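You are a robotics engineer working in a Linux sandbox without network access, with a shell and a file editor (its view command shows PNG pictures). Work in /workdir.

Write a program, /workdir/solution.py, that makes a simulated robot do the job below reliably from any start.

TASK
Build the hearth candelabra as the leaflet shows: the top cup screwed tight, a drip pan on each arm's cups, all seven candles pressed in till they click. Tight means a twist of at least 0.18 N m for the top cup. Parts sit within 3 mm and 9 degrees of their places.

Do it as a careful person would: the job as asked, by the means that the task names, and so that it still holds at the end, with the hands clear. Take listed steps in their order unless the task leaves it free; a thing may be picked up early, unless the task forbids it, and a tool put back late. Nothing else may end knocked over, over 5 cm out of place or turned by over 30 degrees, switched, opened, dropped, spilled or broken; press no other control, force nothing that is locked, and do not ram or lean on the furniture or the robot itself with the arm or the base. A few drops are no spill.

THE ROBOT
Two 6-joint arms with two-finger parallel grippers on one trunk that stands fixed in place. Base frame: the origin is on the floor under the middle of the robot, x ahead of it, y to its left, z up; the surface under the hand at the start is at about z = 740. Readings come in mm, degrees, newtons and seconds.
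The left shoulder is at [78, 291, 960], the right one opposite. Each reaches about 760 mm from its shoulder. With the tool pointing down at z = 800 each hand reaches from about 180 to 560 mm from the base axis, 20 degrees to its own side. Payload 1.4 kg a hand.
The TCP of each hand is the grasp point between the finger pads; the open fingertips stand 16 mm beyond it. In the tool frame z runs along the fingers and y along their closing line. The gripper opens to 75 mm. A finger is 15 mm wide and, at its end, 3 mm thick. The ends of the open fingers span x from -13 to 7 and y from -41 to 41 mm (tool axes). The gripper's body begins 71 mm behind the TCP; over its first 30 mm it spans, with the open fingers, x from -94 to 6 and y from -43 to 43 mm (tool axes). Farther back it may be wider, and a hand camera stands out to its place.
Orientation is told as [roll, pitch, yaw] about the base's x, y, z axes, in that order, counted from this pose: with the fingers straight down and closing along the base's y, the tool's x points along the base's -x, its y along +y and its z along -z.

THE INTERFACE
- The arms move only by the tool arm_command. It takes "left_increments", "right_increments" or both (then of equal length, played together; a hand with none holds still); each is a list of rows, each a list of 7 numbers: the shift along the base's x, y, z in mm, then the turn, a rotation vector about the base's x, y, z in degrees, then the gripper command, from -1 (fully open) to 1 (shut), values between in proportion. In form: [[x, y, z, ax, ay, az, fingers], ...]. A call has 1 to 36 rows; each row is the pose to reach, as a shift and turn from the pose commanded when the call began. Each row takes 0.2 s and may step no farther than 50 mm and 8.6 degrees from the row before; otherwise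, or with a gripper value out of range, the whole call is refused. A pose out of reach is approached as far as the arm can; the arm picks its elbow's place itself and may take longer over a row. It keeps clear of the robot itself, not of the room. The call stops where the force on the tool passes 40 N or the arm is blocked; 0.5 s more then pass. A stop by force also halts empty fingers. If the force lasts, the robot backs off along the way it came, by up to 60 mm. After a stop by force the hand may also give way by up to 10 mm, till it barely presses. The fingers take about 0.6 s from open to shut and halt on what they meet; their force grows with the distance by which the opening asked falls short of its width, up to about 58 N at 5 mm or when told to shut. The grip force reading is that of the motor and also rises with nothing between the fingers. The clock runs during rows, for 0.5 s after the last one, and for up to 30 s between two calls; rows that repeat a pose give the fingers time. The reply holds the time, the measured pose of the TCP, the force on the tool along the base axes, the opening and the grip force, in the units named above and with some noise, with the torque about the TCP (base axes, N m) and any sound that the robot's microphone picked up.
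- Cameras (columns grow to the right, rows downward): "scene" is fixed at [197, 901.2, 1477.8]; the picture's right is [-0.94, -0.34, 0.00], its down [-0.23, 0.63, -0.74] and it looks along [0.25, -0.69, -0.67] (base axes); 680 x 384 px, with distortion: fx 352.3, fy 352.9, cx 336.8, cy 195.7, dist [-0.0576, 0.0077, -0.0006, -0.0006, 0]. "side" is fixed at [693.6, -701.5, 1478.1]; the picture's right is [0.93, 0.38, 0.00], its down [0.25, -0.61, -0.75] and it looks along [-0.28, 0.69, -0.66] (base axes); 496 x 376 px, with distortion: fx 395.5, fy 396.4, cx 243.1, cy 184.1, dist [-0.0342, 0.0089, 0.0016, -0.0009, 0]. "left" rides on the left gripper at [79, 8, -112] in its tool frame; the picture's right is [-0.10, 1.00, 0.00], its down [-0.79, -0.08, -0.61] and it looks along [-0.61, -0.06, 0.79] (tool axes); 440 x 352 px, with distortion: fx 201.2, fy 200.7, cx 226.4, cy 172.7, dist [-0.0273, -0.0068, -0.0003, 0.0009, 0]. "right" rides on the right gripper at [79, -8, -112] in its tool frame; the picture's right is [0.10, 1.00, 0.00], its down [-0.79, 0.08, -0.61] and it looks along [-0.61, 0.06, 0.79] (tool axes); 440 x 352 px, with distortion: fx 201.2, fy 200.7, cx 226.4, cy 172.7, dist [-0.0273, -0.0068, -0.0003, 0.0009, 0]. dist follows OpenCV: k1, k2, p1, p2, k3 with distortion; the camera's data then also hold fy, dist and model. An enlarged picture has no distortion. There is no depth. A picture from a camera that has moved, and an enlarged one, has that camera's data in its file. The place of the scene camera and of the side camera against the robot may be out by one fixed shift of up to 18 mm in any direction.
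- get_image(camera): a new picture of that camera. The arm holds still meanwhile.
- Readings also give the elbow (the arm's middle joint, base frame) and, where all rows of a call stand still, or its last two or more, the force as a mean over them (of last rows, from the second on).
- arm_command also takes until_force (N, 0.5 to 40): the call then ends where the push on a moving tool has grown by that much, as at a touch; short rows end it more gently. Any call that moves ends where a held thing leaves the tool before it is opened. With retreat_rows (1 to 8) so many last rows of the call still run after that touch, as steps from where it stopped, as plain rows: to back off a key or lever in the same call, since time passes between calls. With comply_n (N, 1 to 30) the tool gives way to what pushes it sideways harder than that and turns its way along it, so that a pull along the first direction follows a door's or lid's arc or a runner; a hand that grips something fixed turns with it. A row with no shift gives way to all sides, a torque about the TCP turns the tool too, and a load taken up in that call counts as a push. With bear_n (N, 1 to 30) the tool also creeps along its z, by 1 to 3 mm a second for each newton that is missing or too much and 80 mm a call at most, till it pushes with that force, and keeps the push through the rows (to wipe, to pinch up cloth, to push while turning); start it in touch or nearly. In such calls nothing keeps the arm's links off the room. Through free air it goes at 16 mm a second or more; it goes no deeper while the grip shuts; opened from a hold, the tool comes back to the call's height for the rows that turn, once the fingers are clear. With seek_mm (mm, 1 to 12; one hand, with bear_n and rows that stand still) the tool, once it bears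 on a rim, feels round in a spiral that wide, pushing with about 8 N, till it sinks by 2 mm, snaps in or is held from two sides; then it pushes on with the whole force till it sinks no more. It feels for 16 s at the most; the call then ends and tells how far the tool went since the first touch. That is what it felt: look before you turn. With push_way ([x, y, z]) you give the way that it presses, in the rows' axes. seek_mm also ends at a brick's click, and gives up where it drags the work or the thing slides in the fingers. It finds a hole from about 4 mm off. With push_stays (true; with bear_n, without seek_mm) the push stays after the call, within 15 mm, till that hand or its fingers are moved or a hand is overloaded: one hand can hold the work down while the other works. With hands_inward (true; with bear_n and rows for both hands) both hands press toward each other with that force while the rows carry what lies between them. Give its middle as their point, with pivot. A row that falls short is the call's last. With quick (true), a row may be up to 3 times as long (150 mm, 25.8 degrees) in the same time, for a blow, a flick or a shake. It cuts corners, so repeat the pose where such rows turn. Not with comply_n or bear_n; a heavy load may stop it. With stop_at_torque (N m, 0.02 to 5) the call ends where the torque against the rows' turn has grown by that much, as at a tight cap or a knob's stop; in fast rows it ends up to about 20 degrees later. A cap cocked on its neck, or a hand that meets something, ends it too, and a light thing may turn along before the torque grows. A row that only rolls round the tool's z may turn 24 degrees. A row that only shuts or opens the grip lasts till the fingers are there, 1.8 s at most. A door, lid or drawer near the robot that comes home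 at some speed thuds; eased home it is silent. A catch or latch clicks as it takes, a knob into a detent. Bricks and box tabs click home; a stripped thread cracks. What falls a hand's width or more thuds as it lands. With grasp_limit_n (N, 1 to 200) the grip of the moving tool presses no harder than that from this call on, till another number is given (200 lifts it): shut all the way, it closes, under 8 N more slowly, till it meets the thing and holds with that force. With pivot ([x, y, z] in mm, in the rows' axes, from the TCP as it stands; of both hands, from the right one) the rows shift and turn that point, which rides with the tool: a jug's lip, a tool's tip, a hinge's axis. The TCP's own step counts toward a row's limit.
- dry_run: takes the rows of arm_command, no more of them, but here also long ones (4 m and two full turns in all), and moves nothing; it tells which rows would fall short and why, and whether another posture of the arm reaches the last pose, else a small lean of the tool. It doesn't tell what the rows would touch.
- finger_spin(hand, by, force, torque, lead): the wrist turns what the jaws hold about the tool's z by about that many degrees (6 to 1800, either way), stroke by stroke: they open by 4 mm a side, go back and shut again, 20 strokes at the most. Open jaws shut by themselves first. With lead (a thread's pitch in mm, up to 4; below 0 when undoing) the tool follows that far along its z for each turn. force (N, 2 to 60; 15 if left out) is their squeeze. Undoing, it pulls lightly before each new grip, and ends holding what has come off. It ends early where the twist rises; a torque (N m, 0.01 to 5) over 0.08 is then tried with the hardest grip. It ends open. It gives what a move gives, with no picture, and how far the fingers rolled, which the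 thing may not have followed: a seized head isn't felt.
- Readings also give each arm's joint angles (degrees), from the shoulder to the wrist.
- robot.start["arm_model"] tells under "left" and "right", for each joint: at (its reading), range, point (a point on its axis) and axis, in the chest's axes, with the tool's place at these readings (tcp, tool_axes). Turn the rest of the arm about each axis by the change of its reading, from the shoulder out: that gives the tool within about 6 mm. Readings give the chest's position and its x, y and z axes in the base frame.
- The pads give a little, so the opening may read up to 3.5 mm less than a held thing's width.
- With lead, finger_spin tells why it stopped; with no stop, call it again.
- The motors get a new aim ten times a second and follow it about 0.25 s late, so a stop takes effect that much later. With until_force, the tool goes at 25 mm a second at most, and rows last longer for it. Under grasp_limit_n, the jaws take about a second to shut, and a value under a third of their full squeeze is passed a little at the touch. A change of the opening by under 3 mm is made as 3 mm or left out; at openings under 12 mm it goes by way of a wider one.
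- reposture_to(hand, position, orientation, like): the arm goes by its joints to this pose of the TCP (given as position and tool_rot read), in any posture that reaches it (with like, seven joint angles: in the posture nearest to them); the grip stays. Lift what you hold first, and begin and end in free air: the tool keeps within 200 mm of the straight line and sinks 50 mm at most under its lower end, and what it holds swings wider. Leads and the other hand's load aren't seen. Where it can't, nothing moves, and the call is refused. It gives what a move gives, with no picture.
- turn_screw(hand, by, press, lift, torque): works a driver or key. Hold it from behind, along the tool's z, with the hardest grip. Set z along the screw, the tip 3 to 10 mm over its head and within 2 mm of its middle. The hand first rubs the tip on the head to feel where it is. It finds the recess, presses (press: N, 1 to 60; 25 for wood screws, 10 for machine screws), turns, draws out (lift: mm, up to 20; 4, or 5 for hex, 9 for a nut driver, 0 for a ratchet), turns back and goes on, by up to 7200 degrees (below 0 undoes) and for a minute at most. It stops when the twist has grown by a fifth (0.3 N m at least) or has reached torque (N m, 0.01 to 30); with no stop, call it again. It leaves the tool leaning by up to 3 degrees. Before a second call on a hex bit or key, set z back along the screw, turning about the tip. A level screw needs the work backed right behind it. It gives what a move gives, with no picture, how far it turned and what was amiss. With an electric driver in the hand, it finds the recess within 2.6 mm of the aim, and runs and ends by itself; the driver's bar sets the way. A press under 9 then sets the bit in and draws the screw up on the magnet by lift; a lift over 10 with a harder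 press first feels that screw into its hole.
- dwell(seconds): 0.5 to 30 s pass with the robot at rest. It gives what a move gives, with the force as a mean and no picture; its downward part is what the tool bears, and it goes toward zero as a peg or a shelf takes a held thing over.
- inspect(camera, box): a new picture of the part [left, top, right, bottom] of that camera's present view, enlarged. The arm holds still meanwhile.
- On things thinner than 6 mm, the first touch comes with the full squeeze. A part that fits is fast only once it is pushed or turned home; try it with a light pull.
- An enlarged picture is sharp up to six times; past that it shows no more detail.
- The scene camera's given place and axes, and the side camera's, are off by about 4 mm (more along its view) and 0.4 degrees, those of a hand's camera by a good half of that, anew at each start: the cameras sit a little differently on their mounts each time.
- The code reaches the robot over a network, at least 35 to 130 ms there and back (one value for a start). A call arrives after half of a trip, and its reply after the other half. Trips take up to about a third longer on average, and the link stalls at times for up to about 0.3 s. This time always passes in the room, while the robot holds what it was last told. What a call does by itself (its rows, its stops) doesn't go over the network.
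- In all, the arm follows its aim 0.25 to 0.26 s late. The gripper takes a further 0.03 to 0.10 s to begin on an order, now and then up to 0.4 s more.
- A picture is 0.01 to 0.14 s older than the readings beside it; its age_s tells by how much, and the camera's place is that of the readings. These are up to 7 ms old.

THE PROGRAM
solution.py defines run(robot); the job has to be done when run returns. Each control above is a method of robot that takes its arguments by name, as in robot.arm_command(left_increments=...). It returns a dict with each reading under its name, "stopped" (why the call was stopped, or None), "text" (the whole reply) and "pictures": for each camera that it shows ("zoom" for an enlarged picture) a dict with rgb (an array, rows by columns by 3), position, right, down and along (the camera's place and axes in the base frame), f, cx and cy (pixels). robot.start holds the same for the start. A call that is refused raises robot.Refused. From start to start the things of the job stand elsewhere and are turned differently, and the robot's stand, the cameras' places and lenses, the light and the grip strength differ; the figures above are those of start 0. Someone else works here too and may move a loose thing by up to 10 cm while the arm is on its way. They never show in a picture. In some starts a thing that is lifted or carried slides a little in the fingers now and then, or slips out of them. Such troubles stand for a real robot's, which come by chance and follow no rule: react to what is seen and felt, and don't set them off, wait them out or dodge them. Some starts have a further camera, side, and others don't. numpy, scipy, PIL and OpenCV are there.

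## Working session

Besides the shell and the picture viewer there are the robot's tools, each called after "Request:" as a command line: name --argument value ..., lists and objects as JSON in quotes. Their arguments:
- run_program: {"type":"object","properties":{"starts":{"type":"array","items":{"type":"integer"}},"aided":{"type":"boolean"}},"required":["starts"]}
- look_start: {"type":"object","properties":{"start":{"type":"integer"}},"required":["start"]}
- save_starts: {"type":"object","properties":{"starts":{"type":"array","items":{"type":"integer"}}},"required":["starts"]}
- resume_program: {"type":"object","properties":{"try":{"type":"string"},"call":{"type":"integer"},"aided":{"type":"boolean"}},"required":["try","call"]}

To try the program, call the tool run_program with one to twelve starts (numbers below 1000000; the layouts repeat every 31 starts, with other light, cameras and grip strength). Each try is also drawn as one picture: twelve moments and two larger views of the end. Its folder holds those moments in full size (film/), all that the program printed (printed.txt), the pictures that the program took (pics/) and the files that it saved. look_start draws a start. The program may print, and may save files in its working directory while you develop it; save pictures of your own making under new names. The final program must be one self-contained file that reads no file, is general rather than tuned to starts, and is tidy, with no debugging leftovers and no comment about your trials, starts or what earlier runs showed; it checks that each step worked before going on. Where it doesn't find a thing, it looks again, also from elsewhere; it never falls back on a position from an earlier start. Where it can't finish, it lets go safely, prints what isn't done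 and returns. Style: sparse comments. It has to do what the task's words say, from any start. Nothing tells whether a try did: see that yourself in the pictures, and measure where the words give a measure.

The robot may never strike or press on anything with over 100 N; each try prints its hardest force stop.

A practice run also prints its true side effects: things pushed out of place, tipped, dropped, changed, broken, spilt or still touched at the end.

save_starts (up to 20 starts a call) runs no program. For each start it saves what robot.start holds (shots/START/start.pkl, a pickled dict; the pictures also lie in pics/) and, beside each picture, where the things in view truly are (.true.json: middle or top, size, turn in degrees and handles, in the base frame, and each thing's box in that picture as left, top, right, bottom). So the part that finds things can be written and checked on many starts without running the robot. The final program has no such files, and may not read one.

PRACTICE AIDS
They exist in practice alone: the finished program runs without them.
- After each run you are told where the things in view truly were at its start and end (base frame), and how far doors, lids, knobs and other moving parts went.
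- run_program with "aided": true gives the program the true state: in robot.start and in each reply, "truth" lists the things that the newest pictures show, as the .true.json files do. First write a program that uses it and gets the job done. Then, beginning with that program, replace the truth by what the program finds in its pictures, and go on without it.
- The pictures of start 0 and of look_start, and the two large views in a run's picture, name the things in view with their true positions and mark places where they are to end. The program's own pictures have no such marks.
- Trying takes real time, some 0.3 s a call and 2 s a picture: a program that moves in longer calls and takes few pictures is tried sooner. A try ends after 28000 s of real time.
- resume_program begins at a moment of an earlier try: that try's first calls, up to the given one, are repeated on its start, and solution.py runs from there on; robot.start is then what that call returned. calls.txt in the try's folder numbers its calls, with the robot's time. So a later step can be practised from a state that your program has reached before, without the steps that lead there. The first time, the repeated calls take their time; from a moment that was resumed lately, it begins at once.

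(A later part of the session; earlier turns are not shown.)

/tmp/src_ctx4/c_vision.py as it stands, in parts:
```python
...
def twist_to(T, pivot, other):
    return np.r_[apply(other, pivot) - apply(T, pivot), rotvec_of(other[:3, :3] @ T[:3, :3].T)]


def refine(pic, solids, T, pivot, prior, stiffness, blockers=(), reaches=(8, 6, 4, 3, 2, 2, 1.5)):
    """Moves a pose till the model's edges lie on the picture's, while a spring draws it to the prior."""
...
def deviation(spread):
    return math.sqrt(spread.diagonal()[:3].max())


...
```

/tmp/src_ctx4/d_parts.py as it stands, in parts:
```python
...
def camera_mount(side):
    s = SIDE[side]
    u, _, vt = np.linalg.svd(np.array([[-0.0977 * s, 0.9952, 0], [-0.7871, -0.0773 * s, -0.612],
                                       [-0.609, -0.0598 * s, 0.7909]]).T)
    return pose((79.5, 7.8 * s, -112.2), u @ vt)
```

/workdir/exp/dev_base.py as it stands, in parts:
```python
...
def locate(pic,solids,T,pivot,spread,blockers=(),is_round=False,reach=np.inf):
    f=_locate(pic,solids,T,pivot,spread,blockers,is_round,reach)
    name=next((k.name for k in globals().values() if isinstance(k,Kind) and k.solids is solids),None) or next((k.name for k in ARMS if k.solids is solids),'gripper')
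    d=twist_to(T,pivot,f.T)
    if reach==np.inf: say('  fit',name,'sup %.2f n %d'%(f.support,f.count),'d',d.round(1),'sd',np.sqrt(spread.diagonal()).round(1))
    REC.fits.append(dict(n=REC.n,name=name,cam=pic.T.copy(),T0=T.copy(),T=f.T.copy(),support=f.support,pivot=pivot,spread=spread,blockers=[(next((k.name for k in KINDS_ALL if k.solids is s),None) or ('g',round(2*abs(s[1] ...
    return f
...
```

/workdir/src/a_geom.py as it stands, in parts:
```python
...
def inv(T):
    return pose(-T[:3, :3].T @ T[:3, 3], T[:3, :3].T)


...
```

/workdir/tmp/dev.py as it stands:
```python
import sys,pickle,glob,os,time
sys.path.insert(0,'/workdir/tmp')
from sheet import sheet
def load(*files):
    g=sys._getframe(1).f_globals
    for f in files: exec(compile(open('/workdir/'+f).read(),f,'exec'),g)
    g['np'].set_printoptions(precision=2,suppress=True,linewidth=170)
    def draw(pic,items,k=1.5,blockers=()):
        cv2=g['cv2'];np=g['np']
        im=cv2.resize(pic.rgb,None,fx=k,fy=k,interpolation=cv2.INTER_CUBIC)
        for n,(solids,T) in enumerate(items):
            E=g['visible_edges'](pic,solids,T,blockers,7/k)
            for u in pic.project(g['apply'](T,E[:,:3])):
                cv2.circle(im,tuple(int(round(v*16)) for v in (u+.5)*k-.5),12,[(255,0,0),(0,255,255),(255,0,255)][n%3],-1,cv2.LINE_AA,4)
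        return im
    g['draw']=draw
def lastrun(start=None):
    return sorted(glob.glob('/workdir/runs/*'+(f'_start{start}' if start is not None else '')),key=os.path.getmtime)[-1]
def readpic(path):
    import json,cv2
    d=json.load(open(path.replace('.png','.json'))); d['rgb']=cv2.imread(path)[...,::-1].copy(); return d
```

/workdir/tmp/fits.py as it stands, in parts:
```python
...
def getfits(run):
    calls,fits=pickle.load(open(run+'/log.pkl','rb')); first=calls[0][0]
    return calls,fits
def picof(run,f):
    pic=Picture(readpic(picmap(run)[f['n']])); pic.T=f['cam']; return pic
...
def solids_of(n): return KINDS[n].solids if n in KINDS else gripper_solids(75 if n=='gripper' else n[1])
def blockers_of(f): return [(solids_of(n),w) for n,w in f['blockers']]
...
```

View /workdir/tmp/a.png

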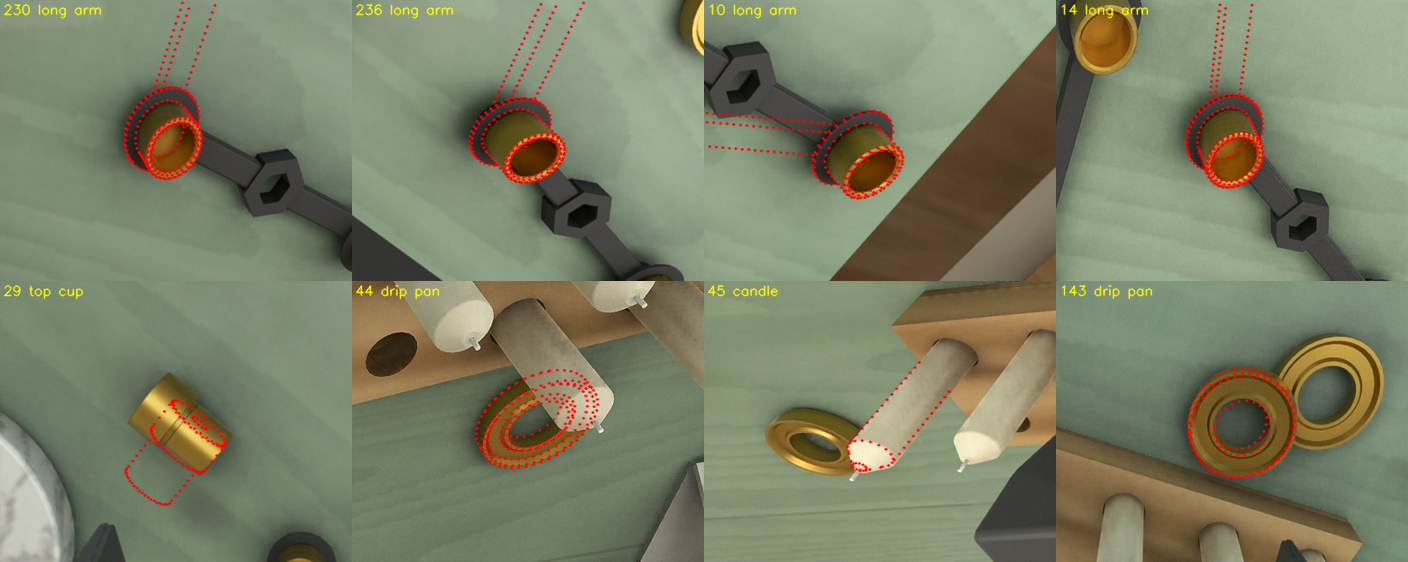

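```bash
cd /workdir/tmp && export OMP_NUM_THREADS=1 && cat > pit.py <<'E'
from fits import *
import fits as F, re
_ve=visible_edges
G=refine.__globals__
res={}
for run in sorted(glob.glob('/workdir/runs/027*')):
    calls,fits=getfits(run); C={c[0]:c for c in calls}
    for f in fits:
        if ' arm' not in f['name'] or abs(np.sqrt(f['spread'].diagonal()[3:].max())-3)>.25 or deviation(f['spread'])>2.6: continue
        side=C[f['n']][2]['camera']; pic=picof(run,f); Rt=(f['cam']@inv(camera_mount(side)))[:3,:3]; out=[]
        for lim in (200,60,45,30):
            def ve(*a,**k): E=_ve(*a,**k); return E[np.abs(E[:,0])<lim]
            G['visible_edges']=ve
            r=locate(pic,solids_of(f['name']),f['T0'],f['pivot'],f['spread'],blockers_of(f)); d=twist_to(f['T0'],f['pivot'],r.T); out.append((Rt.T@d[3:])[1])
        res.setdefault(f['name'],[]).append(out)
for k,v in res.items(): v=np.array(v); print(k,len(v),'mean',v.mean(0).round(1),'sd',v.std(0).round(1),'max',np.abs(v).max(0).round(1))
E
python pit.py
```

```text
long arm 13 mean [ 0.2  0.1 -0.3 -0.4] sd [0.6 0.3 0.3 0.3] max [1.4 0.5 0.7 0.8]
medium arm 12 mean [-1.1 -0.  -0.3 -0.5] sd [1.4 0.4 0.2 0.2] max [4.2 1.  0.7 0.8]
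short arm 10 mean [-0.1 -0.9 -0.5 -0.4] sd [0.2 1.8 0.4 0.4] max [0.5 6.1 1.5 0.8]
```

```bash
cd /workdir && wc -l src/*.py && cat src/a_geom.py src/b_shapes.py
```

```text
  145 src/a_geom.py
  116 src/b_shapes.py
  218 src/c_vision.py
  117 src/d_parts.py
  102 src/e_belief.py
  199 src/f_hand.py
   93 src/g_space.py
  213 src/h_bench.py
  176 src/i_scan.py
   80 src/j_handle.py
  226 src/k_stage.py
  327 src/l_build.py
 2012 total
import collections
import contextlib
import functools
import itertools
import math

import cv2
import numpy as np
from scipy.sparse.csgraph import dijkstra
from scipy.spatial import ConvexHull, cKDTree
from scipy.spatial.transform import Rotation

UP = np.array([0.0, 0.0, 1.0])
TOOL_DOWN = np.diag([-1.0, 1.0, -1.0])
SIDE = {"left": 1.0, "right": -1.0}


def vec(*values):
    return np.array(values, float)


def unit(v):
    return v / (np.linalg.norm(v) + 1e-12)


def wrap(angle, period=360.0):
    return (angle + period / 2) % period - period / 2


def turn(rotvec):
    """Rotation matrix of a rotation vector in degrees."""
    return cv2.Rodrigues(np.radians(np.asarray(rotvec, float)))[0]


def rotvec_of(R):
    return np.degrees(Rotation.from_matrix(R).as_rotvec())


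def about(axis, angle):
    """Rotation matrices about one axis, for an angle or an array of them."""
    k = "xyz".index(axis)
    i, j = (k + 1) % 3, (k + 2) % 3
    R = np.zeros(np.shape(angle) + (3, 3))
    R[..., i, i] = R[..., j, j] = np.cos(np.radians(angle))
    R[..., j, i] = np.sin(np.radians(angle))
    R[..., i, j], R[..., k, k] = -R[..., j, i], 1
    return R


def heading(angle):
    return vec(math.cos(math.radians(angle)), math.sin(math.radians(angle)), 0)


def bearing(v):
    return np.degrees(np.arctan2(v[..., 1], v[..., 0]))


def align(a, b):
    """The smallest rotation that takes direction a to direction b."""
    axis = np.cross(a, b)
    return turn(unit(axis) * math.degrees(math.atan2(np.linalg.norm(axis), a @ b)))


def pose(p, R=np.eye(3)):
    T = np.zeros(np.broadcast_shapes(np.shape(p)[:-1], R.shape[:-2]) + (4, 4))
    T[..., :3, :3], T[..., :3, 3], T[..., 3, 3] = R, p, 1
    return T


def inv(T):
    return pose(-T[:3, :3].T @ T[:3, 3], T[:3, :3].T)


def apply(T, points):
    if T.ndim == 2:
        return np.asarray(points) @ T[:3, :3].T + T[:3, 3]
    return points @ T[..., :3, :3].swapaxes(-1, -2) + T[..., None, :3, 3]


def shifted(T, by):
    return pose(T[..., :3, 3] + by, T[..., :3, :3])


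def raised(T, by):
    return shifted(T, np.asarray(by)[..., None] * UP)


def spun(angle):
    return pose((0, 0, 0), about("z", angle))


def apart(a, b):
    return np.linalg.norm(a[:3, 3] - b[:3, 3])


def tool_pose(p, yaw, lean):
    """Closing line level; the fingers lean towards the bearing `yaw`, with the camera behind them."""
    return pose(p, about("z", yaw) @ about("y", -lean) @ TOOL_DOWN)


# ---------------------------------------------------------------- arm kinematics

JOINT_RANGE = np.array([[-148, 148], [-88, 118], [26, 175], [-88, 88], [-88, 88], [-118, 118]], float)
UPPER_ARM, FOREARM, FOREARM_RISE = 264.0, math.hypot(245, 60), math.degrees(math.atan2(60, 245))
WRIST_LINK, WRIST_TO_TCP = 74.0, vec(44.0, 0.0, 166.3)


def shoulder(side):
    return vec(60.0, 300.0 * SIDE[side], 960.0)


def links(side, q):
    """Origins and axes of the six joints, and the tool pose."""
    q1, q2, q3, q4, q5, q6 = np.moveaxis(q, -1, 0)
    R1 = about("z", q1)
    p2 = shoulder(side) + 20 * R1[..., 0]
    p3 = p2 + R1 @ about("y", q2) @ vec(0, 0, UPPER_ARM)
    p4 = p3 + R1 @ about("y", q2 + q3 - 90) @ vec(245, 0, 60)
    R4 = R1 @ about("y", q2 + q3 + q4 - 180)
    p5 = p4 - WRIST_LINK * R4[..., 2]
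    R5 = R4 @ about("x", q5)
    R = R5 @ about("z", q6) @ TOOL_DOWN
    origins = np.stack([p2 - 20 * R1[..., 0], p2, p3, p4, p5, p5], -2)
    axes = np.stack([R1[..., 2], R1[..., 1], R1[..., 1], R1[..., 1], R4[..., 0], R5[..., 2]], -2)
    return origins, axes, pose(p5 + R @ WRIST_TO_TCP, R)


def joints_for(side, T):
    """Joint angles that give the tool pose; out of their range where the pose is out of reach."""
    x, y, z = np.moveaxis(T[..., :3, 3] - T[..., :3, :3] @ WRIST_TO_TCP - shoulder(side), -1, 0)
    az = np.arctan2(y, x)
    M = about("z", -np.degrees(az)) @ T[..., :3, :3] @ TOOL_DOWN
    pitch = np.arctan2(M[..., 0, 2], M[..., 2, 2])
    swing = -np.arcsin(np.clip(M[..., 1, 2], -1, 1))
    roll = np.arctan2(M[..., 1, 0], M[..., 1, 1])
    r, z = np.hypot(x, y) - 20 + WRIST_LINK * np.sin(pitch), z + WRIST_LINK * np.cos(pitch)
    d = np.clip(np.hypot(r, z), 40, UPPER_ARM + FOREARM - 0.01)
    q2 = np.arctan2(r, z) - np.arccos((UPPER_ARM ** 2 + d * d - FOREARM ** 2) / (2 * UPPER_ARM * d))
    q3 = np.arccos((d * d - UPPER_ARM ** 2 - FOREARM ** 2) / (2 * UPPER_ARM * FOREARM)) + math.radians(FOREARM_RISE)
    return np.degrees(np.stack([az, q2, q3, pitch + np.pi - q2 - q3, swing, roll], -1))


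def joint_margin(q):
    """Degrees left to the nearest joint stop or to the stretched elbow."""
    return np.minimum(q - JOINT_RANGE[:, 0], JOINT_RANGE[:, 1] - q).min(-1)
# ---------------------------------------------------------------- shapes of the parts

HEX_NORMALS = np.array([heading(a)[:2] for a in (0, 60, 120)])


class Turned:
    """A solid given by its (radius, height) outline; round, or hexagonal with the radius taken to a flat."""

    def __init__(self, outline, x=0.0, hexagon=False, brass=False, plain=()):
        self.outline = np.array(outline, float)
        self.x, self.hexagon, self.brass, self.plain = x, hexagon, brass, plain
        self.top, self.bottom = self.outline[:, 1].max(), self.outline[:, 1].min()
        self.radius = self.outline[:, 0].max() * (1.155 if hexagon else 1.0)
        self.mask = np.zeros((int((self.top - self.bottom) * 10) + 9, int(self.radius * 10) + 9), np.uint8)
        corners = np.round((self.outline - [0, self.bottom]) * 10 + [0, 4]).astype(np.int32)
        cv2.fillPoly(self.mask, [corners], 1)
        self.mask = cv2.erode(self.mask, np.ones((5, 5), np.uint8)) > 0

    def contains(self, p):
        xy = p[..., :2] - [self.x, 0]
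        r = np.abs(xy @ HEX_NORMALS.T).max(-1) if self.hexagon else np.hypot(xy[..., 0], xy[..., 1])
        rows = np.clip((p[..., 2] - self.bottom) * 10 + 4.5, 0, self.mask.shape[0] - 1).astype(int)
        return self.mask[rows, np.minimum(r * 10 + 0.5, self.mask.shape[1] - 1).astype(int)]

    def bounds(self):
        return vec(self.x - self.radius, -self.radius, self.bottom), vec(self.x + self.radius, self.radius, self.top)

    def ring(self, r, z, n):
        a = np.radians(30 + 60 * np.arange(6)) if self.hexagon else np.arange(n) * 2 * np.pi / n
        r = r * (1.1547 if self.hexagon else 1.0)
        return np.c_[self.x + r * np.cos(a), r * np.sin(a), np.full(len(a), z)]

    def edges(self, eye, step):
        """Points and tangents of the creases and of the outline as seen from `eye`."""
        out = []
        view = eye - [self.x, 0, 0]
        for i, (r, z) in enumerate(self.outline):
            r1, z1 = self.outline[(i + 1) % len(self.outline)]
            if r > 0 and i not in self.plain:
                ring = self.ring(r, z, max(12, int(6.3 * r / step)))
                if self.hexagon:
                    out += [segment(a, b, step) for a, b in zip(ring, np.roll(ring, 1, 0))]
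                else:
                    out.append(np.c_[ring, -ring[:, 1] / r, (ring[:, 0] - self.x) / r, 0 * ring[:, 0]])
            if min(r, r1) <= 0 or z1 - z < 2.5:
                continue
            if self.hexagon:
                out += [segment(a, b, step) for a, b in zip(self.ring(r, z, 6), self.ring(r1, z1, 6))]
                continue
            c = (r + (r1 - r) / (z1 - z) * (view[2] - z)) / max(math.hypot(view[0], view[1]), 1e-6)
            if abs(c) < 1:
                for sign in (-1, 1):
                    d = heading(bearing(view) + sign * math.degrees(math.acos(c)))
                    out.append(segment(d * r + [self.x, 0, z], d * r1 + [self.x, 0, z1], step))
        return out

    def hulls(self):
        """Convex pieces that together cover the solid."""
        pairs = zip(self.outline, np.roll(self.outline, -1, 0))
        return [np.r_[self.ring(*a, 24), self.ring(*b, 24)] for a, b in pairs if b[1] > a[1]]


class Convex:
    """The hull of some corners, with the lines that show as edges."""

    brass = False

    def __init__(self, corners, lines=()):
        self.corners, self.lines = np.array(corners, float), [np.array(line, float) for line in lines]
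        self.planes = np.unique(ConvexHull(self.corners).equations.round(4), axis=0)

    def contains(self, p):
        return (p @ self.planes[:, :3].T + self.planes[:, 3] < -0.2).all(-1)

    def bounds(self):
        return self.corners.min(0), self.corners.max(0)

    def edges(self, eye, step):
        return [segment(a, b, step) for line in self.lines for a, b in zip(line, line[1:])]

    def hulls(self):
        return [self.corners]


def block(xs, ys, zs, sharp=""):
    """A box whose edges along the axes named in `sharp` show."""
    corners = np.array(list(itertools.product(xs, ys, zs)), float)
    pairs = [(a, b) for a, b in itertools.combinations(corners, 2) if (a != b).sum() == 1]
    return Convex(corners, [(a, b) for a, b in pairs if "xyz"[np.argmax(a != b)] in sharp])


def segment(a, b, step):
    n = max(2, int(np.linalg.norm(b - a) / step))
    t = (np.arange(n)[:, None] + 0.5) / n
    return np.c_[a + t * (b - a), np.tile(unit(b - a), (n, 1))]


def hidden(points, eye, solids, T=np.eye(4)):
    """Which of the points are behind the solids (at pose T) when seen from `eye`."""
    to_local = inv(T)
    points, eye = apply(to_local, points), apply(to_local, eye)
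    rays = eye - points
    length = np.linalg.norm(rays, axis=1)
    rays = rays / length[:, None]
    out = np.zeros(len(points), bool)
    safe = np.where(np.abs(rays) < 1e-9, 1e-9, rays)
    for solid in solids:
        low, high = solid.bounds()
        a, b = (low - points) / safe, (high - points) / safe
        enter = np.maximum(np.minimum(a, b).max(1), 0.3)
        leave = np.minimum(np.maximum(a, b).min(1), length)
        k = np.flatnonzero((leave > enter) & ~out)
        if len(k):
            t = enter[k, None] + (leave - enter)[k, None] * np.linspace(0, 1, 40) ** 1.6
            out[k] = solid.contains(points[k, None] + t[..., None] * rays[k, None]).any(1)
    return out
```

```bash
cd /workdir && cat src/c_vision.py src/d_parts.py
```

```text
# ---------------------------------------------------------------- pictures and model fitting

class Picture:
    """An undistorted picture with the camera pose `T` (x right, y down, z along the view)."""

    def __init__(self, data):
        self.f, self.centre = float(data["f"]), vec(data["cx"], data["cy"])
        self.rgb = np.asarray(data["rgb"])
        self.size = vec(self.rgb.shape[1], self.rgb.shape[0])
        if data.get("dist") is not None:
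            K = np.array([[self.f, 0, self.centre[0]], [0, data.get("fy", self.f), self.centre[1]], [0, 0, 1]])
            square = np.array([[self.f, 0, self.centre[0]], [0, self.f, self.centre[1]], [0, 0, 1]])
            self.rgb = cv2.undistort(self.rgb, K, np.array(data["dist"], float), None, square)
        u, _, vt = np.linalg.svd(np.array([data["right"], data["down"], data["along"]], float).T)
        self.T = pose(data["position"], u @ vt)
        self.image = self.rgb.astype(np.float32)
        self.smooth = cv2.GaussianBlur(self.image, (0, 0), 0.8)
        self.level = cv2.GaussianBlur(self.image.mean(2), (0, 0), 4) + 25

    @property
    def eye(self):
        return self.T[:3, 3]

    def project(self, points):
        p = (np.asarray(points) - self.eye) @ self.T[:3, :3]
        return self.centre + self.f * p[..., :2] / np.maximum(p[..., 2:], 1.0)

    def ray(self, pixel):
        p = (np.asarray(pixel, float) - self.centre) / self.f
        return np.concatenate([p, np.ones_like(p[..., :1])], -1) @ self.T[:3, :3].T

    def on_level(self, pixel, z):
        d = self.ray(pixel)
        return self.eye + d * (z - self.eye[2]) / np.minimum(d[..., 2:], -1e-3)

    def sees(self, points, margin=3.0):
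        uv = self.project(points)
        ahead = (np.asarray(points) - self.eye) @ self.T[:3, 2] > 10
        return ahead & ((uv > margin) & (uv < self.size - 1 - margin)).all(-1)

    def scale(self, point):
        """Pixels per millimetre at a point."""
        return self.f / max((point - self.eye) @ self.T[:3, 2], 20.0)


def sample(image, uv):
    uv = uv.astype(np.float32)
    return cv2.remap(image, uv[..., 0], uv[..., 1], cv2.INTER_LINEAR, borderMode=cv2.BORDER_REPLICATE)


def visible_edges(pic, solids, T, blockers=(), spacing=5.0):
    """Edge points and tangents, in the part's own frame, that the picture can show."""
    eye = apply(inv(T), pic.eye)
    centre = apply(T, np.mean([sum(s.bounds()) / 2 for s in solids], 0))
    step = spacing / pic.scale(centre)
    E = np.concatenate([e for s in solids for e in s.edges(eye, step)])
    E = E[pic.sees(apply(T, E[:, :3]))]
    E = E[~hidden(E[:, :3], eye, solids)]
    for other, where in blockers:
        E = E[~hidden(apply(T, E[:, :3]), pic.eye, other, where)]
    return E


def in_picture(pic, E, T):
    P = apply(T, E[:, :3])
    uv = pic.project(P)
    t = pic.project(P + 0.05 * E[:, 3:] @ T[:3, :3].T) - uv
    t /= np.linalg.norm(t, axis=1, keepdims=True) + 1e-12
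    return P, uv, t[:, ::-1] * [1, -1]


def edge_offsets(pic, uv, normal, reach):
    """For each point, how far along its normal the nearest clear edge lies, and how clear it is."""
    s = np.arange(-math.ceil(reach) - 2, math.ceil(reach) + 2.1, 0.5)
    line = uv[:, None] + s[None, :, None] * normal[:, None]
    along = (normal[:, ::-1] * [1, -1])[:, None]
    profile = sum(sample(pic.smooth, line + k * along) for k in (-2, 0, 2)) / 3
    slope = np.linalg.norm(profile[:, 2:] - profile[:, :-2], axis=2) / sample(pic.level, uv[:, None])
    s = s[1:-1]
    peak = (slope[:, 1:-1] >= slope[:, :-2]) & (slope[:, 1:-1] > slope[:, 2:]) & (np.abs(s[1:-1]) <= reach)
    merit = peak * slope[:, 1:-1] / (slope[:, 1:-1] + 0.08) * np.exp(-(s[1:-1] / reach) ** 2)
    i, k = np.arange(len(uv)), merit.argmax(1) + 1
    a, b, c = slope[i, k - 1], slope[i, k], slope[i, k + 1]
    offset = s[k] + 0.25 * np.clip((c - a) / np.maximum(2 * b - a - c, 1e-9), -1, 1)
    return offset, (merit.max(1) > 0) * b * b / (b * b + 0.05 ** 2)


class Fit:
    """A fitted pose; `support` is the share of the expected edges that the picture shows."""

    def __init__(self, T, support=0.0, count=0, information=np.zeros((6, 6))):
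        self.T, self.support, self.count, self.information = T, support, count, information


def displaced(T, pivot, twist):
    """The pose shifted, and turned about its own point `pivot`."""
    at = apply(T, pivot)
    return pose(at + twist[:3], turn(twist[3:])) @ pose(-at) @ T


def twist_to(T, pivot, other):
    return np.r_[apply(other, pivot) - apply(T, pivot), rotvec_of(other[:3, :3] @ T[:3, :3].T)]


def refine(pic, solids, T, pivot, prior, stiffness, blockers=(), reaches=(8, 6, 4, 3, 2, 2, 1.5)):
    """Moves a pose till the model's edges lie on the picture's, while a spring draws it to the prior."""
    for n, reach in enumerate(reaches):
        if n in (0, 3):
            E = visible_edges(pic, solids, T, blockers)
            if len(E) < 20:
                return Fit(T)
        P, uv, normal = in_picture(pic, E, T)
        offset, clear = edge_offsets(pic, uv, normal, reach)
        depth = (P - pic.eye) @ pic.T[:3, 2]
        pull = np.c_[normal * pic.f, -(normal * (uv - pic.centre)).sum(1)] / depth[:, None] @ pic.T[:3, :3].T
        J = np.c_[pull, np.radians(np.cross(P - apply(T, pivot), pull))]
        back, step = twist_to(T, pivot, prior), np.zeros(6)
        for width in (reach, reach * 0.6, reach * 0.4):
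            weight = clear / (1 + ((offset - J @ step) / width) ** 2) ** 2 / (reach * reach)
            information = J.T @ (J * weight[:, None])
            step = np.linalg.solve(information + stiffness, J.T @ (weight * offset) + stiffness @ back)
        T = displaced(T, pivot, step)
    return Fit(T, float((clear * (np.abs(offset - J @ step) < 1.0)).mean()), len(E), information)


def edge_field(pic, shrink):
    """Edge direction (as a doubled angle) weighted by how clear the edge is."""
    image = cv2.resize(pic.image, None, fx=1 / shrink, fy=1 / shrink, interpolation=cv2.INTER_AREA)
    level = cv2.resize(pic.level, image.shape[1::-1], interpolation=cv2.INTER_AREA)[..., None]
    gx, gy = (cv2.Sobel(image, cv2.CV_32F, *d, ksize=3) / (8 * level) for d in ((1, 0), (0, 1)))
    field = np.dstack([(gx * gx - gy * gy).sum(2), 2 * (gx * gy).sum(2)])
    return cv2.GaussianBlur(field / (np.linalg.norm(field, axis=2, keepdims=True) + 0.05 ** 2), (0, 0), 0.7)


def search(pic, solids, guesses, reach, blockers=(), shrink=2):
    """Slides each guessed pose up to `reach` mm across the view; gives (score, pose), the best first."""
    field = edge_field(pic, shrink)
    found = []
    for T in guesses:
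        E = visible_edges(pic, solids, T, blockers, 2.5 * shrink)
        if len(E) < 12:
            continue
        P, uv, n = in_picture(pic, E, T)
        middle = P.mean(0)
        span = int(min(reach * pic.scale(middle) / shrink, 150)) + 1
        at = np.round((uv + 0.5) / shrink - 0.5).astype(int)
        low, high = at.min(0), at.max(0) + 1
        template = np.zeros((high[1] - low[1], high[0] - low[0], 2), np.float32)
        np.add.at(template, (at[:, 1] - low[1], at[:, 0] - low[0]), np.c_[n[:, 0] ** 2 - n[:, 1] ** 2, 2 * n.prod(1)])
        padded = np.pad(field, ((span + 2, span + 2), (span + 2, span + 2), (0, 0)))
        window = padded[low[1] + 2:high[1] + 2 * span + 2, low[0] + 2:high[0] + 2 * span + 2]
        _, score, _, where = cv2.minMaxLoc(cv2.matchTemplate(window, template, cv2.TM_CCORR))
        new = unit(pic.ray(pic.project(middle) + (vec(*where) - span) * shrink))
        moved = pic.eye + new * np.linalg.norm(middle - pic.eye) - middle
        found.append((score / (len(E) + 10), shifted(T, moved)))
    return sorted(found, key=lambda item: -item[0])


def deviation(spread):
    return math.sqrt(spread.diagonal()[:3].max())


def locate(pic, solids, T, pivot, spread, blockers=(), is_round=False, reach=np.inf):
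    """The best fit of a model that is expected at pose T; `spread` is the covariance of that at the pivot."""
    axis = np.r_[0, 0, 0, T[:3, 2]] * is_round
    flat = np.eye(6) - np.outer(axis, axis)
    spread = flat @ spread @ flat + np.diag(vec(0.5, 0.5, 0.5, 0.2, 0.2, 0.2) ** 2)
    view = unit(apply(T, pivot) - pic.eye)
    errors = 1.2 * np.random.default_rng(0).multivariate_normal(np.zeros(6), spread, 12)
    guesses = [displaced(T, pivot, np.r_[view * (view @ e[:3]), e[3:]]) for e in [np.zeros(6), *errors, *-errors]]
    found = search(pic, solids, guesses, min(reach, 3.5 * deviation(spread)), blockers, 3)
    stiffness = np.linalg.inv(4 * spread)
    fits = [refine(pic, solids, start, pivot, T, stiffness, blockers) for _, start in found[:3]]
    return max(fits, key=lambda fit: fit.support, default=Fit(T))


# ---------------------------------------------------------------- colours and outlines

def tints(pic):
    red, green, blue = np.moveaxis(np.log(pic.smooth + 6), 2, 0)
    return np.dstack([green - red, green - blue, green])


def colour_masks(pic, table_tint):
    """Sorts the pixels by their tint against the table's."""
    a, b, light = np.moveaxis(tints(pic) - table_tint, 2, 0)
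    brass = (b > 0.28) & (b > -0.9 * a) & (light > -1.5)
    wood = (a < -0.3) & ~brass & (light > -1)
    return {"table": (np.abs(a) < 0.09) & (np.abs(b) < 0.12) & (light > -1), "brass": brass, "wood": wood,
            "pale": (a < -0.09) & ~brass & ~wood & (light > -0.5)}


def morph(mask, how, pixels):
    kernel = cv2.getStructuringElement(cv2.MORPH_ELLIPSE, (2 * int(pixels) + 1,) * 2)
    return cv2.morphologyEx(mask.astype(np.uint8), how, kernel) > 0


def filled(pic, outlines):
    mask = np.zeros(pic.rgb.shape[:2], np.uint8)
    for outline in outlines:
        cv2.fillConvexPoly(mask, cv2.convexHull(np.round(outline).astype(np.int32)), 1)
    return mask > 0


def cover(pic, items):
    """The pixels that are covered by some (solids, pose) pairs."""
    pieces = (apply(T, hull) for solids, T in items for solid in solids for hull in solid.hulls())
    return filled(pic, (pic.project(P) for P in pieces if ((P - pic.eye) @ pic.T[:3, 2] > 5).any()))


def blobs(mask):
    """The pixels of each patch of a mask, the largest first."""
    count, labels = cv2.connectedComponents(morph(mask, cv2.MORPH_OPEN, 1).astype(np.uint8))
    return sorted((np.argwhere(labels == k)[:, ::-1] for k in range(1, count)), key=len, reverse=True)


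def share(mask, pixels):
    return mask[pixels[:, 1], pixels[:, 0]].mean()
# ---------------------------------------------------------------- the parts and the gripper

TABLE = 740.0
ROD_TOP, ROSETTE_TOP, SLEEVE_HEIGHT, HUB_HEIGHT = 174.0, 36.0, 28.0, 14.0
FLANGE_TOP, SOCKET_TOP, SOCKET_FLOOR = 16.0, 40.0, 18.0
CUP_TOP, CUP_FLOOR, CUP_RADIUS = 41.0, 19.0, 15.7
ARM_SPANS = {"long arm": 135.0, "medium arm": 105.0, "short arm": 75.0}
RACK_HOLES = [vec(52 * i - 78, 52 * j - 26, 6) for i in range(4) for j in range(2)]
ANY_SPIN = range(0, 360, 12)
LEANS = [*range(-60, 61, 5), 75, 90, 105, 120]


def socket_outline(top):
    return [(13, top - 0.5), (12.5, top), (11.25, top), (10.25, top - 1), (10.25, top - 22), (0, top - 22)]


def arm_solids(span):
    solids = [Turned([(7.2, 0), (13.5, 0), (13.5, HUB_HEIGHT), (7.2, HUB_HEIGHT)], hexagon=True)]
    for end in (-1, 1):
        solids += [block((end * 13.5, end * (span - 8)), (-5.65, 5.65), (1.5, 12.2), "x"),
                   Turned([(0, 0), (9, 0), (9, 14), (0, 14)], end * span, plain=(1, 2)),
                   Turned([(0, 14), (18, 14), (18, FLANGE_TOP), (0, FLANGE_TOP)], end * span),
                   Turned([(0, FLANGE_TOP), (13, FLANGE_TOP)] + socket_outline(SOCKET_TOP), end * span, brass=True)]
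    return solids


Grasp = collections.namedtuple("Grasp", "pose width cost")


def grasp(point, width, lean, depth, yaw=0.0, across=0.0, cost=0.0):
    """A hold on a part whose `point` lies `depth` mm beyond the TCP; a steep tool has the best view."""
    return Grasp(tool_pose(point, yaw, lean) @ pose((-across, 0, -depth)), width, cost + min(abs(lean) / 30, 2) ** 2)


def end_grasps(length):
    return [Grasp(pose((0, 0, length / 2), about("x", s)) @ pose((0, 0, -6)), length, 4.0) for s in (-90, 90)]


class Kind:
    """A sort of part: its shape, the spins about its z that leave it alike, the tilts it rests at, its grasps."""

    def __init__(self, name, solids, spins=ANY_SPIN, tilts=(0,), weight=0.0, grasps=()):
        self.name, self.solids, self.spins, self.round = name, solids, spun(spins), spins is ANY_SPIN
        self.tilts, self.weight, self.grasps = tilts, weight, sorted(grasps, key=lambda g: g.cost)
        self.skin = np.concatenate([e[:, :3] for s in solids for e in s.edges(vec(1e4, 0, 0), 9.0)])
        self.middle = vec(0, 0, self.skin[:, 2].max() / 2)
        self.radius = np.hypot(self.skin[:, 0], self.skin[:, 1]).max()
        self.patches = [s for s in solids if s.brass] or solids
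        self.spot = sum(self.patches[0].bounds()) / 2


FOOT = Kind("foot", [
    Turned([(0, 0), (67.3, 0), (70, 2.7), (70, 25.7), (0, 25.7)], plain=(1,)),
    Turned([(0, 25.7), (23.85, 25.7), (23.85, 27.5), (12, ROSETTE_TOP), (0, ROSETTE_TOP)], brass=True, plain=(3,)),
    Turned([(0, ROSETTE_TOP), (7, ROSETTE_TOP), (7, 153), (4.85, 159), (0, 159)], hexagon=True),
    Turned([(0, 159), (3.9, 159), (3.9, ROD_TOP - 1), (2.95, ROD_TOP), (0, ROD_TOP)])],
    range(0, 360, 60), weight=14.0, grasps=[grasp((0, 0, 122), 14, lean, 0, 30) for lean in range(0, 71, 5)])
SLEEVE = Kind("sleeve", [
    Turned([(8.5, 0), (12, 0), (12.5, 0.5), (12.5, 27.5), (12, SLEEVE_HEIGHT), (8.5, SLEEVE_HEIGHT)], brass=True)],
    tilts=(0, 90), weight=0.6, grasps=[grasp((0, 0, 16), 25, lean, 6) for lean in LEANS] + end_grasps(SLEEVE_HEIGHT))
CUP = Kind("top cup", [
    Turned([(4.2, 0), (15.2, 0), (15.7, 0.5), (15.7, 16.5), (15.2, 17), (13, 17)] + socket_outline(CUP_TOP)
           + [(0, 17), (4.2, 17)], brass=True)],
    tilts=(0, 90, 180), weight=1.3, grasps=[grasp((0, 0, 12), 31, lean, 8) for lean in LEANS] + end_grasps(CUP_TOP))
PAN = Kind("drip pan", [
    Turned([(13.7, 0), (25.2, 0), (26, 0.8), (26, 10), (24.45, 10), (22.5, 7.5), (17, 7.5), (15.5, 9), (13.7, 9)],
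           brass=True)],
    tilts=(0, 180), weight=0.9,
    grasps=[grasp((0, 0, 5), 52, lean, 13, across=np.clip(lean / 10, -4, 4)) for lean in range(-30, 51, 5)])
CANDLE = Kind("candle", [Turned([(0, 0), (7.5, 0), (10, 4), (10, 88), (3, 96), (0, 96)])],
              tilts=(0, 90), weight=0.3, grasps=[grasp((0, 0, 70), 20, lean, 2) for lean in LEANS])
ARMS = [Kind(name, arm_solids(span), (0, 180), weight=1.3 + span / 50,
             grasps=[grasp((x, 0, 9), 12, lean, 10, cost=abs(x - 30) / 40)
                     for x in (-30, 27, 36) for lean in range(-30, 46, 5)])
        for name, span in ARM_SPANS.items()]
RACK = Kind("rack", [block((-100, 100), (-48, 48), (0, 28), "xyz")], (0, 180))
INVENTORY = {RACK: 1, FOOT: 1, **dict.fromkeys(ARMS, 1), CUP: 1, PAN: 6, SLEEVE: 3, CANDLE: 7}

# Sections of a finger: z, its back edge's x, and how far its inner and outer faces lie outside the opening.
FINGER = np.array([(16, -5, 0, 3), (2, -18, 0, 5.5), (-11, -29, 0, 7.6), (-39, -62, 1, 19.5), (-54, -99, 3, 27),
                   (-72, -99, 4.5, 31)], float)
FINGER_OUTLINE = [[(6, 3, 14.7), (6, 7.6, -11), (6, 19.85, -40.3)], [(6, 0.3, 15.7), (6, 2.5, 15.7)],
                  [(5.5, 0, 15.7), (-4.6, 0, 15.7), (-17.3, 0, 1.8), (-33, 0, -22.3)]]


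@functools.lru_cache(None)
def gripper_solids(width):
    """What of the gripper the hand camera sees; the fingers' outline holds at full opening."""
    solids = [block((-99, 9), (-width / 2 - 31, width / 2 + 31), (-190, -58))]
    for sign in (-1, 1):
        def place(points):
            return (np.array(points, float) + [0, width / 2, 0]) * [1, sign, 1]
        rings = [[(x, y, z) for x in (back, 6) for y in (inner, outer)] for z, back, inner, outer in FINGER]
        solids += [Convex(place(rings[0] + rings[1] + rings[2]), map(place, FINGER_OUTLINE)),
                   Convex(place(rings[2] + rings[3] + rings[4] + rings[5]))]
    return solids


@functools.lru_cache(None)
def gripper_spheres(side, width):
    """Centres (tool frame) and radii of spheres that cover the gripper with some room to spare."""
    balls = []
    for z in (16, 9, 2, -6, -14, -24, -34, -44, -54, -66):
        back, inner, outer = (np.interp(-z, -FINGER[:, 0], FINGER[:, k]) for k in (1, 2, 3))
        for x in np.linspace(back, 6, int((6 - back) / 11) + 2):
            balls += [(x, s * (width / 2 + y), z, max(0, -z / 25)) for s in (-1, 1) for y in (inner, outer)]
    balls += [(x, y, -81, 14) for x in np.linspace(-85, -3, 7) for y in np.linspace(-36, 36, 6)]
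    balls += [(-85, 0, -98, 22), (84, 8 * SIDE[side], -120, 21)] + [(-44, 0, z, 35) for z in range(-100, -170, -20)]
    balls += [(x, 8 * SIDE[side], -122, 10) for x in range(-10, 75, 10)]
    return np.array(balls, float)


def camera_mount(side):
    s = SIDE[side]
    u, _, vt = np.linalg.svd(np.array([[-0.0977 * s, 0.9952, 0], [-0.7871, -0.0773 * s, -0.612],
                                       [-0.609, -0.0598 * s, 0.7909]]).T)
    return pose((79.5, 7.8 * s, -112.2), u @ vt)
```

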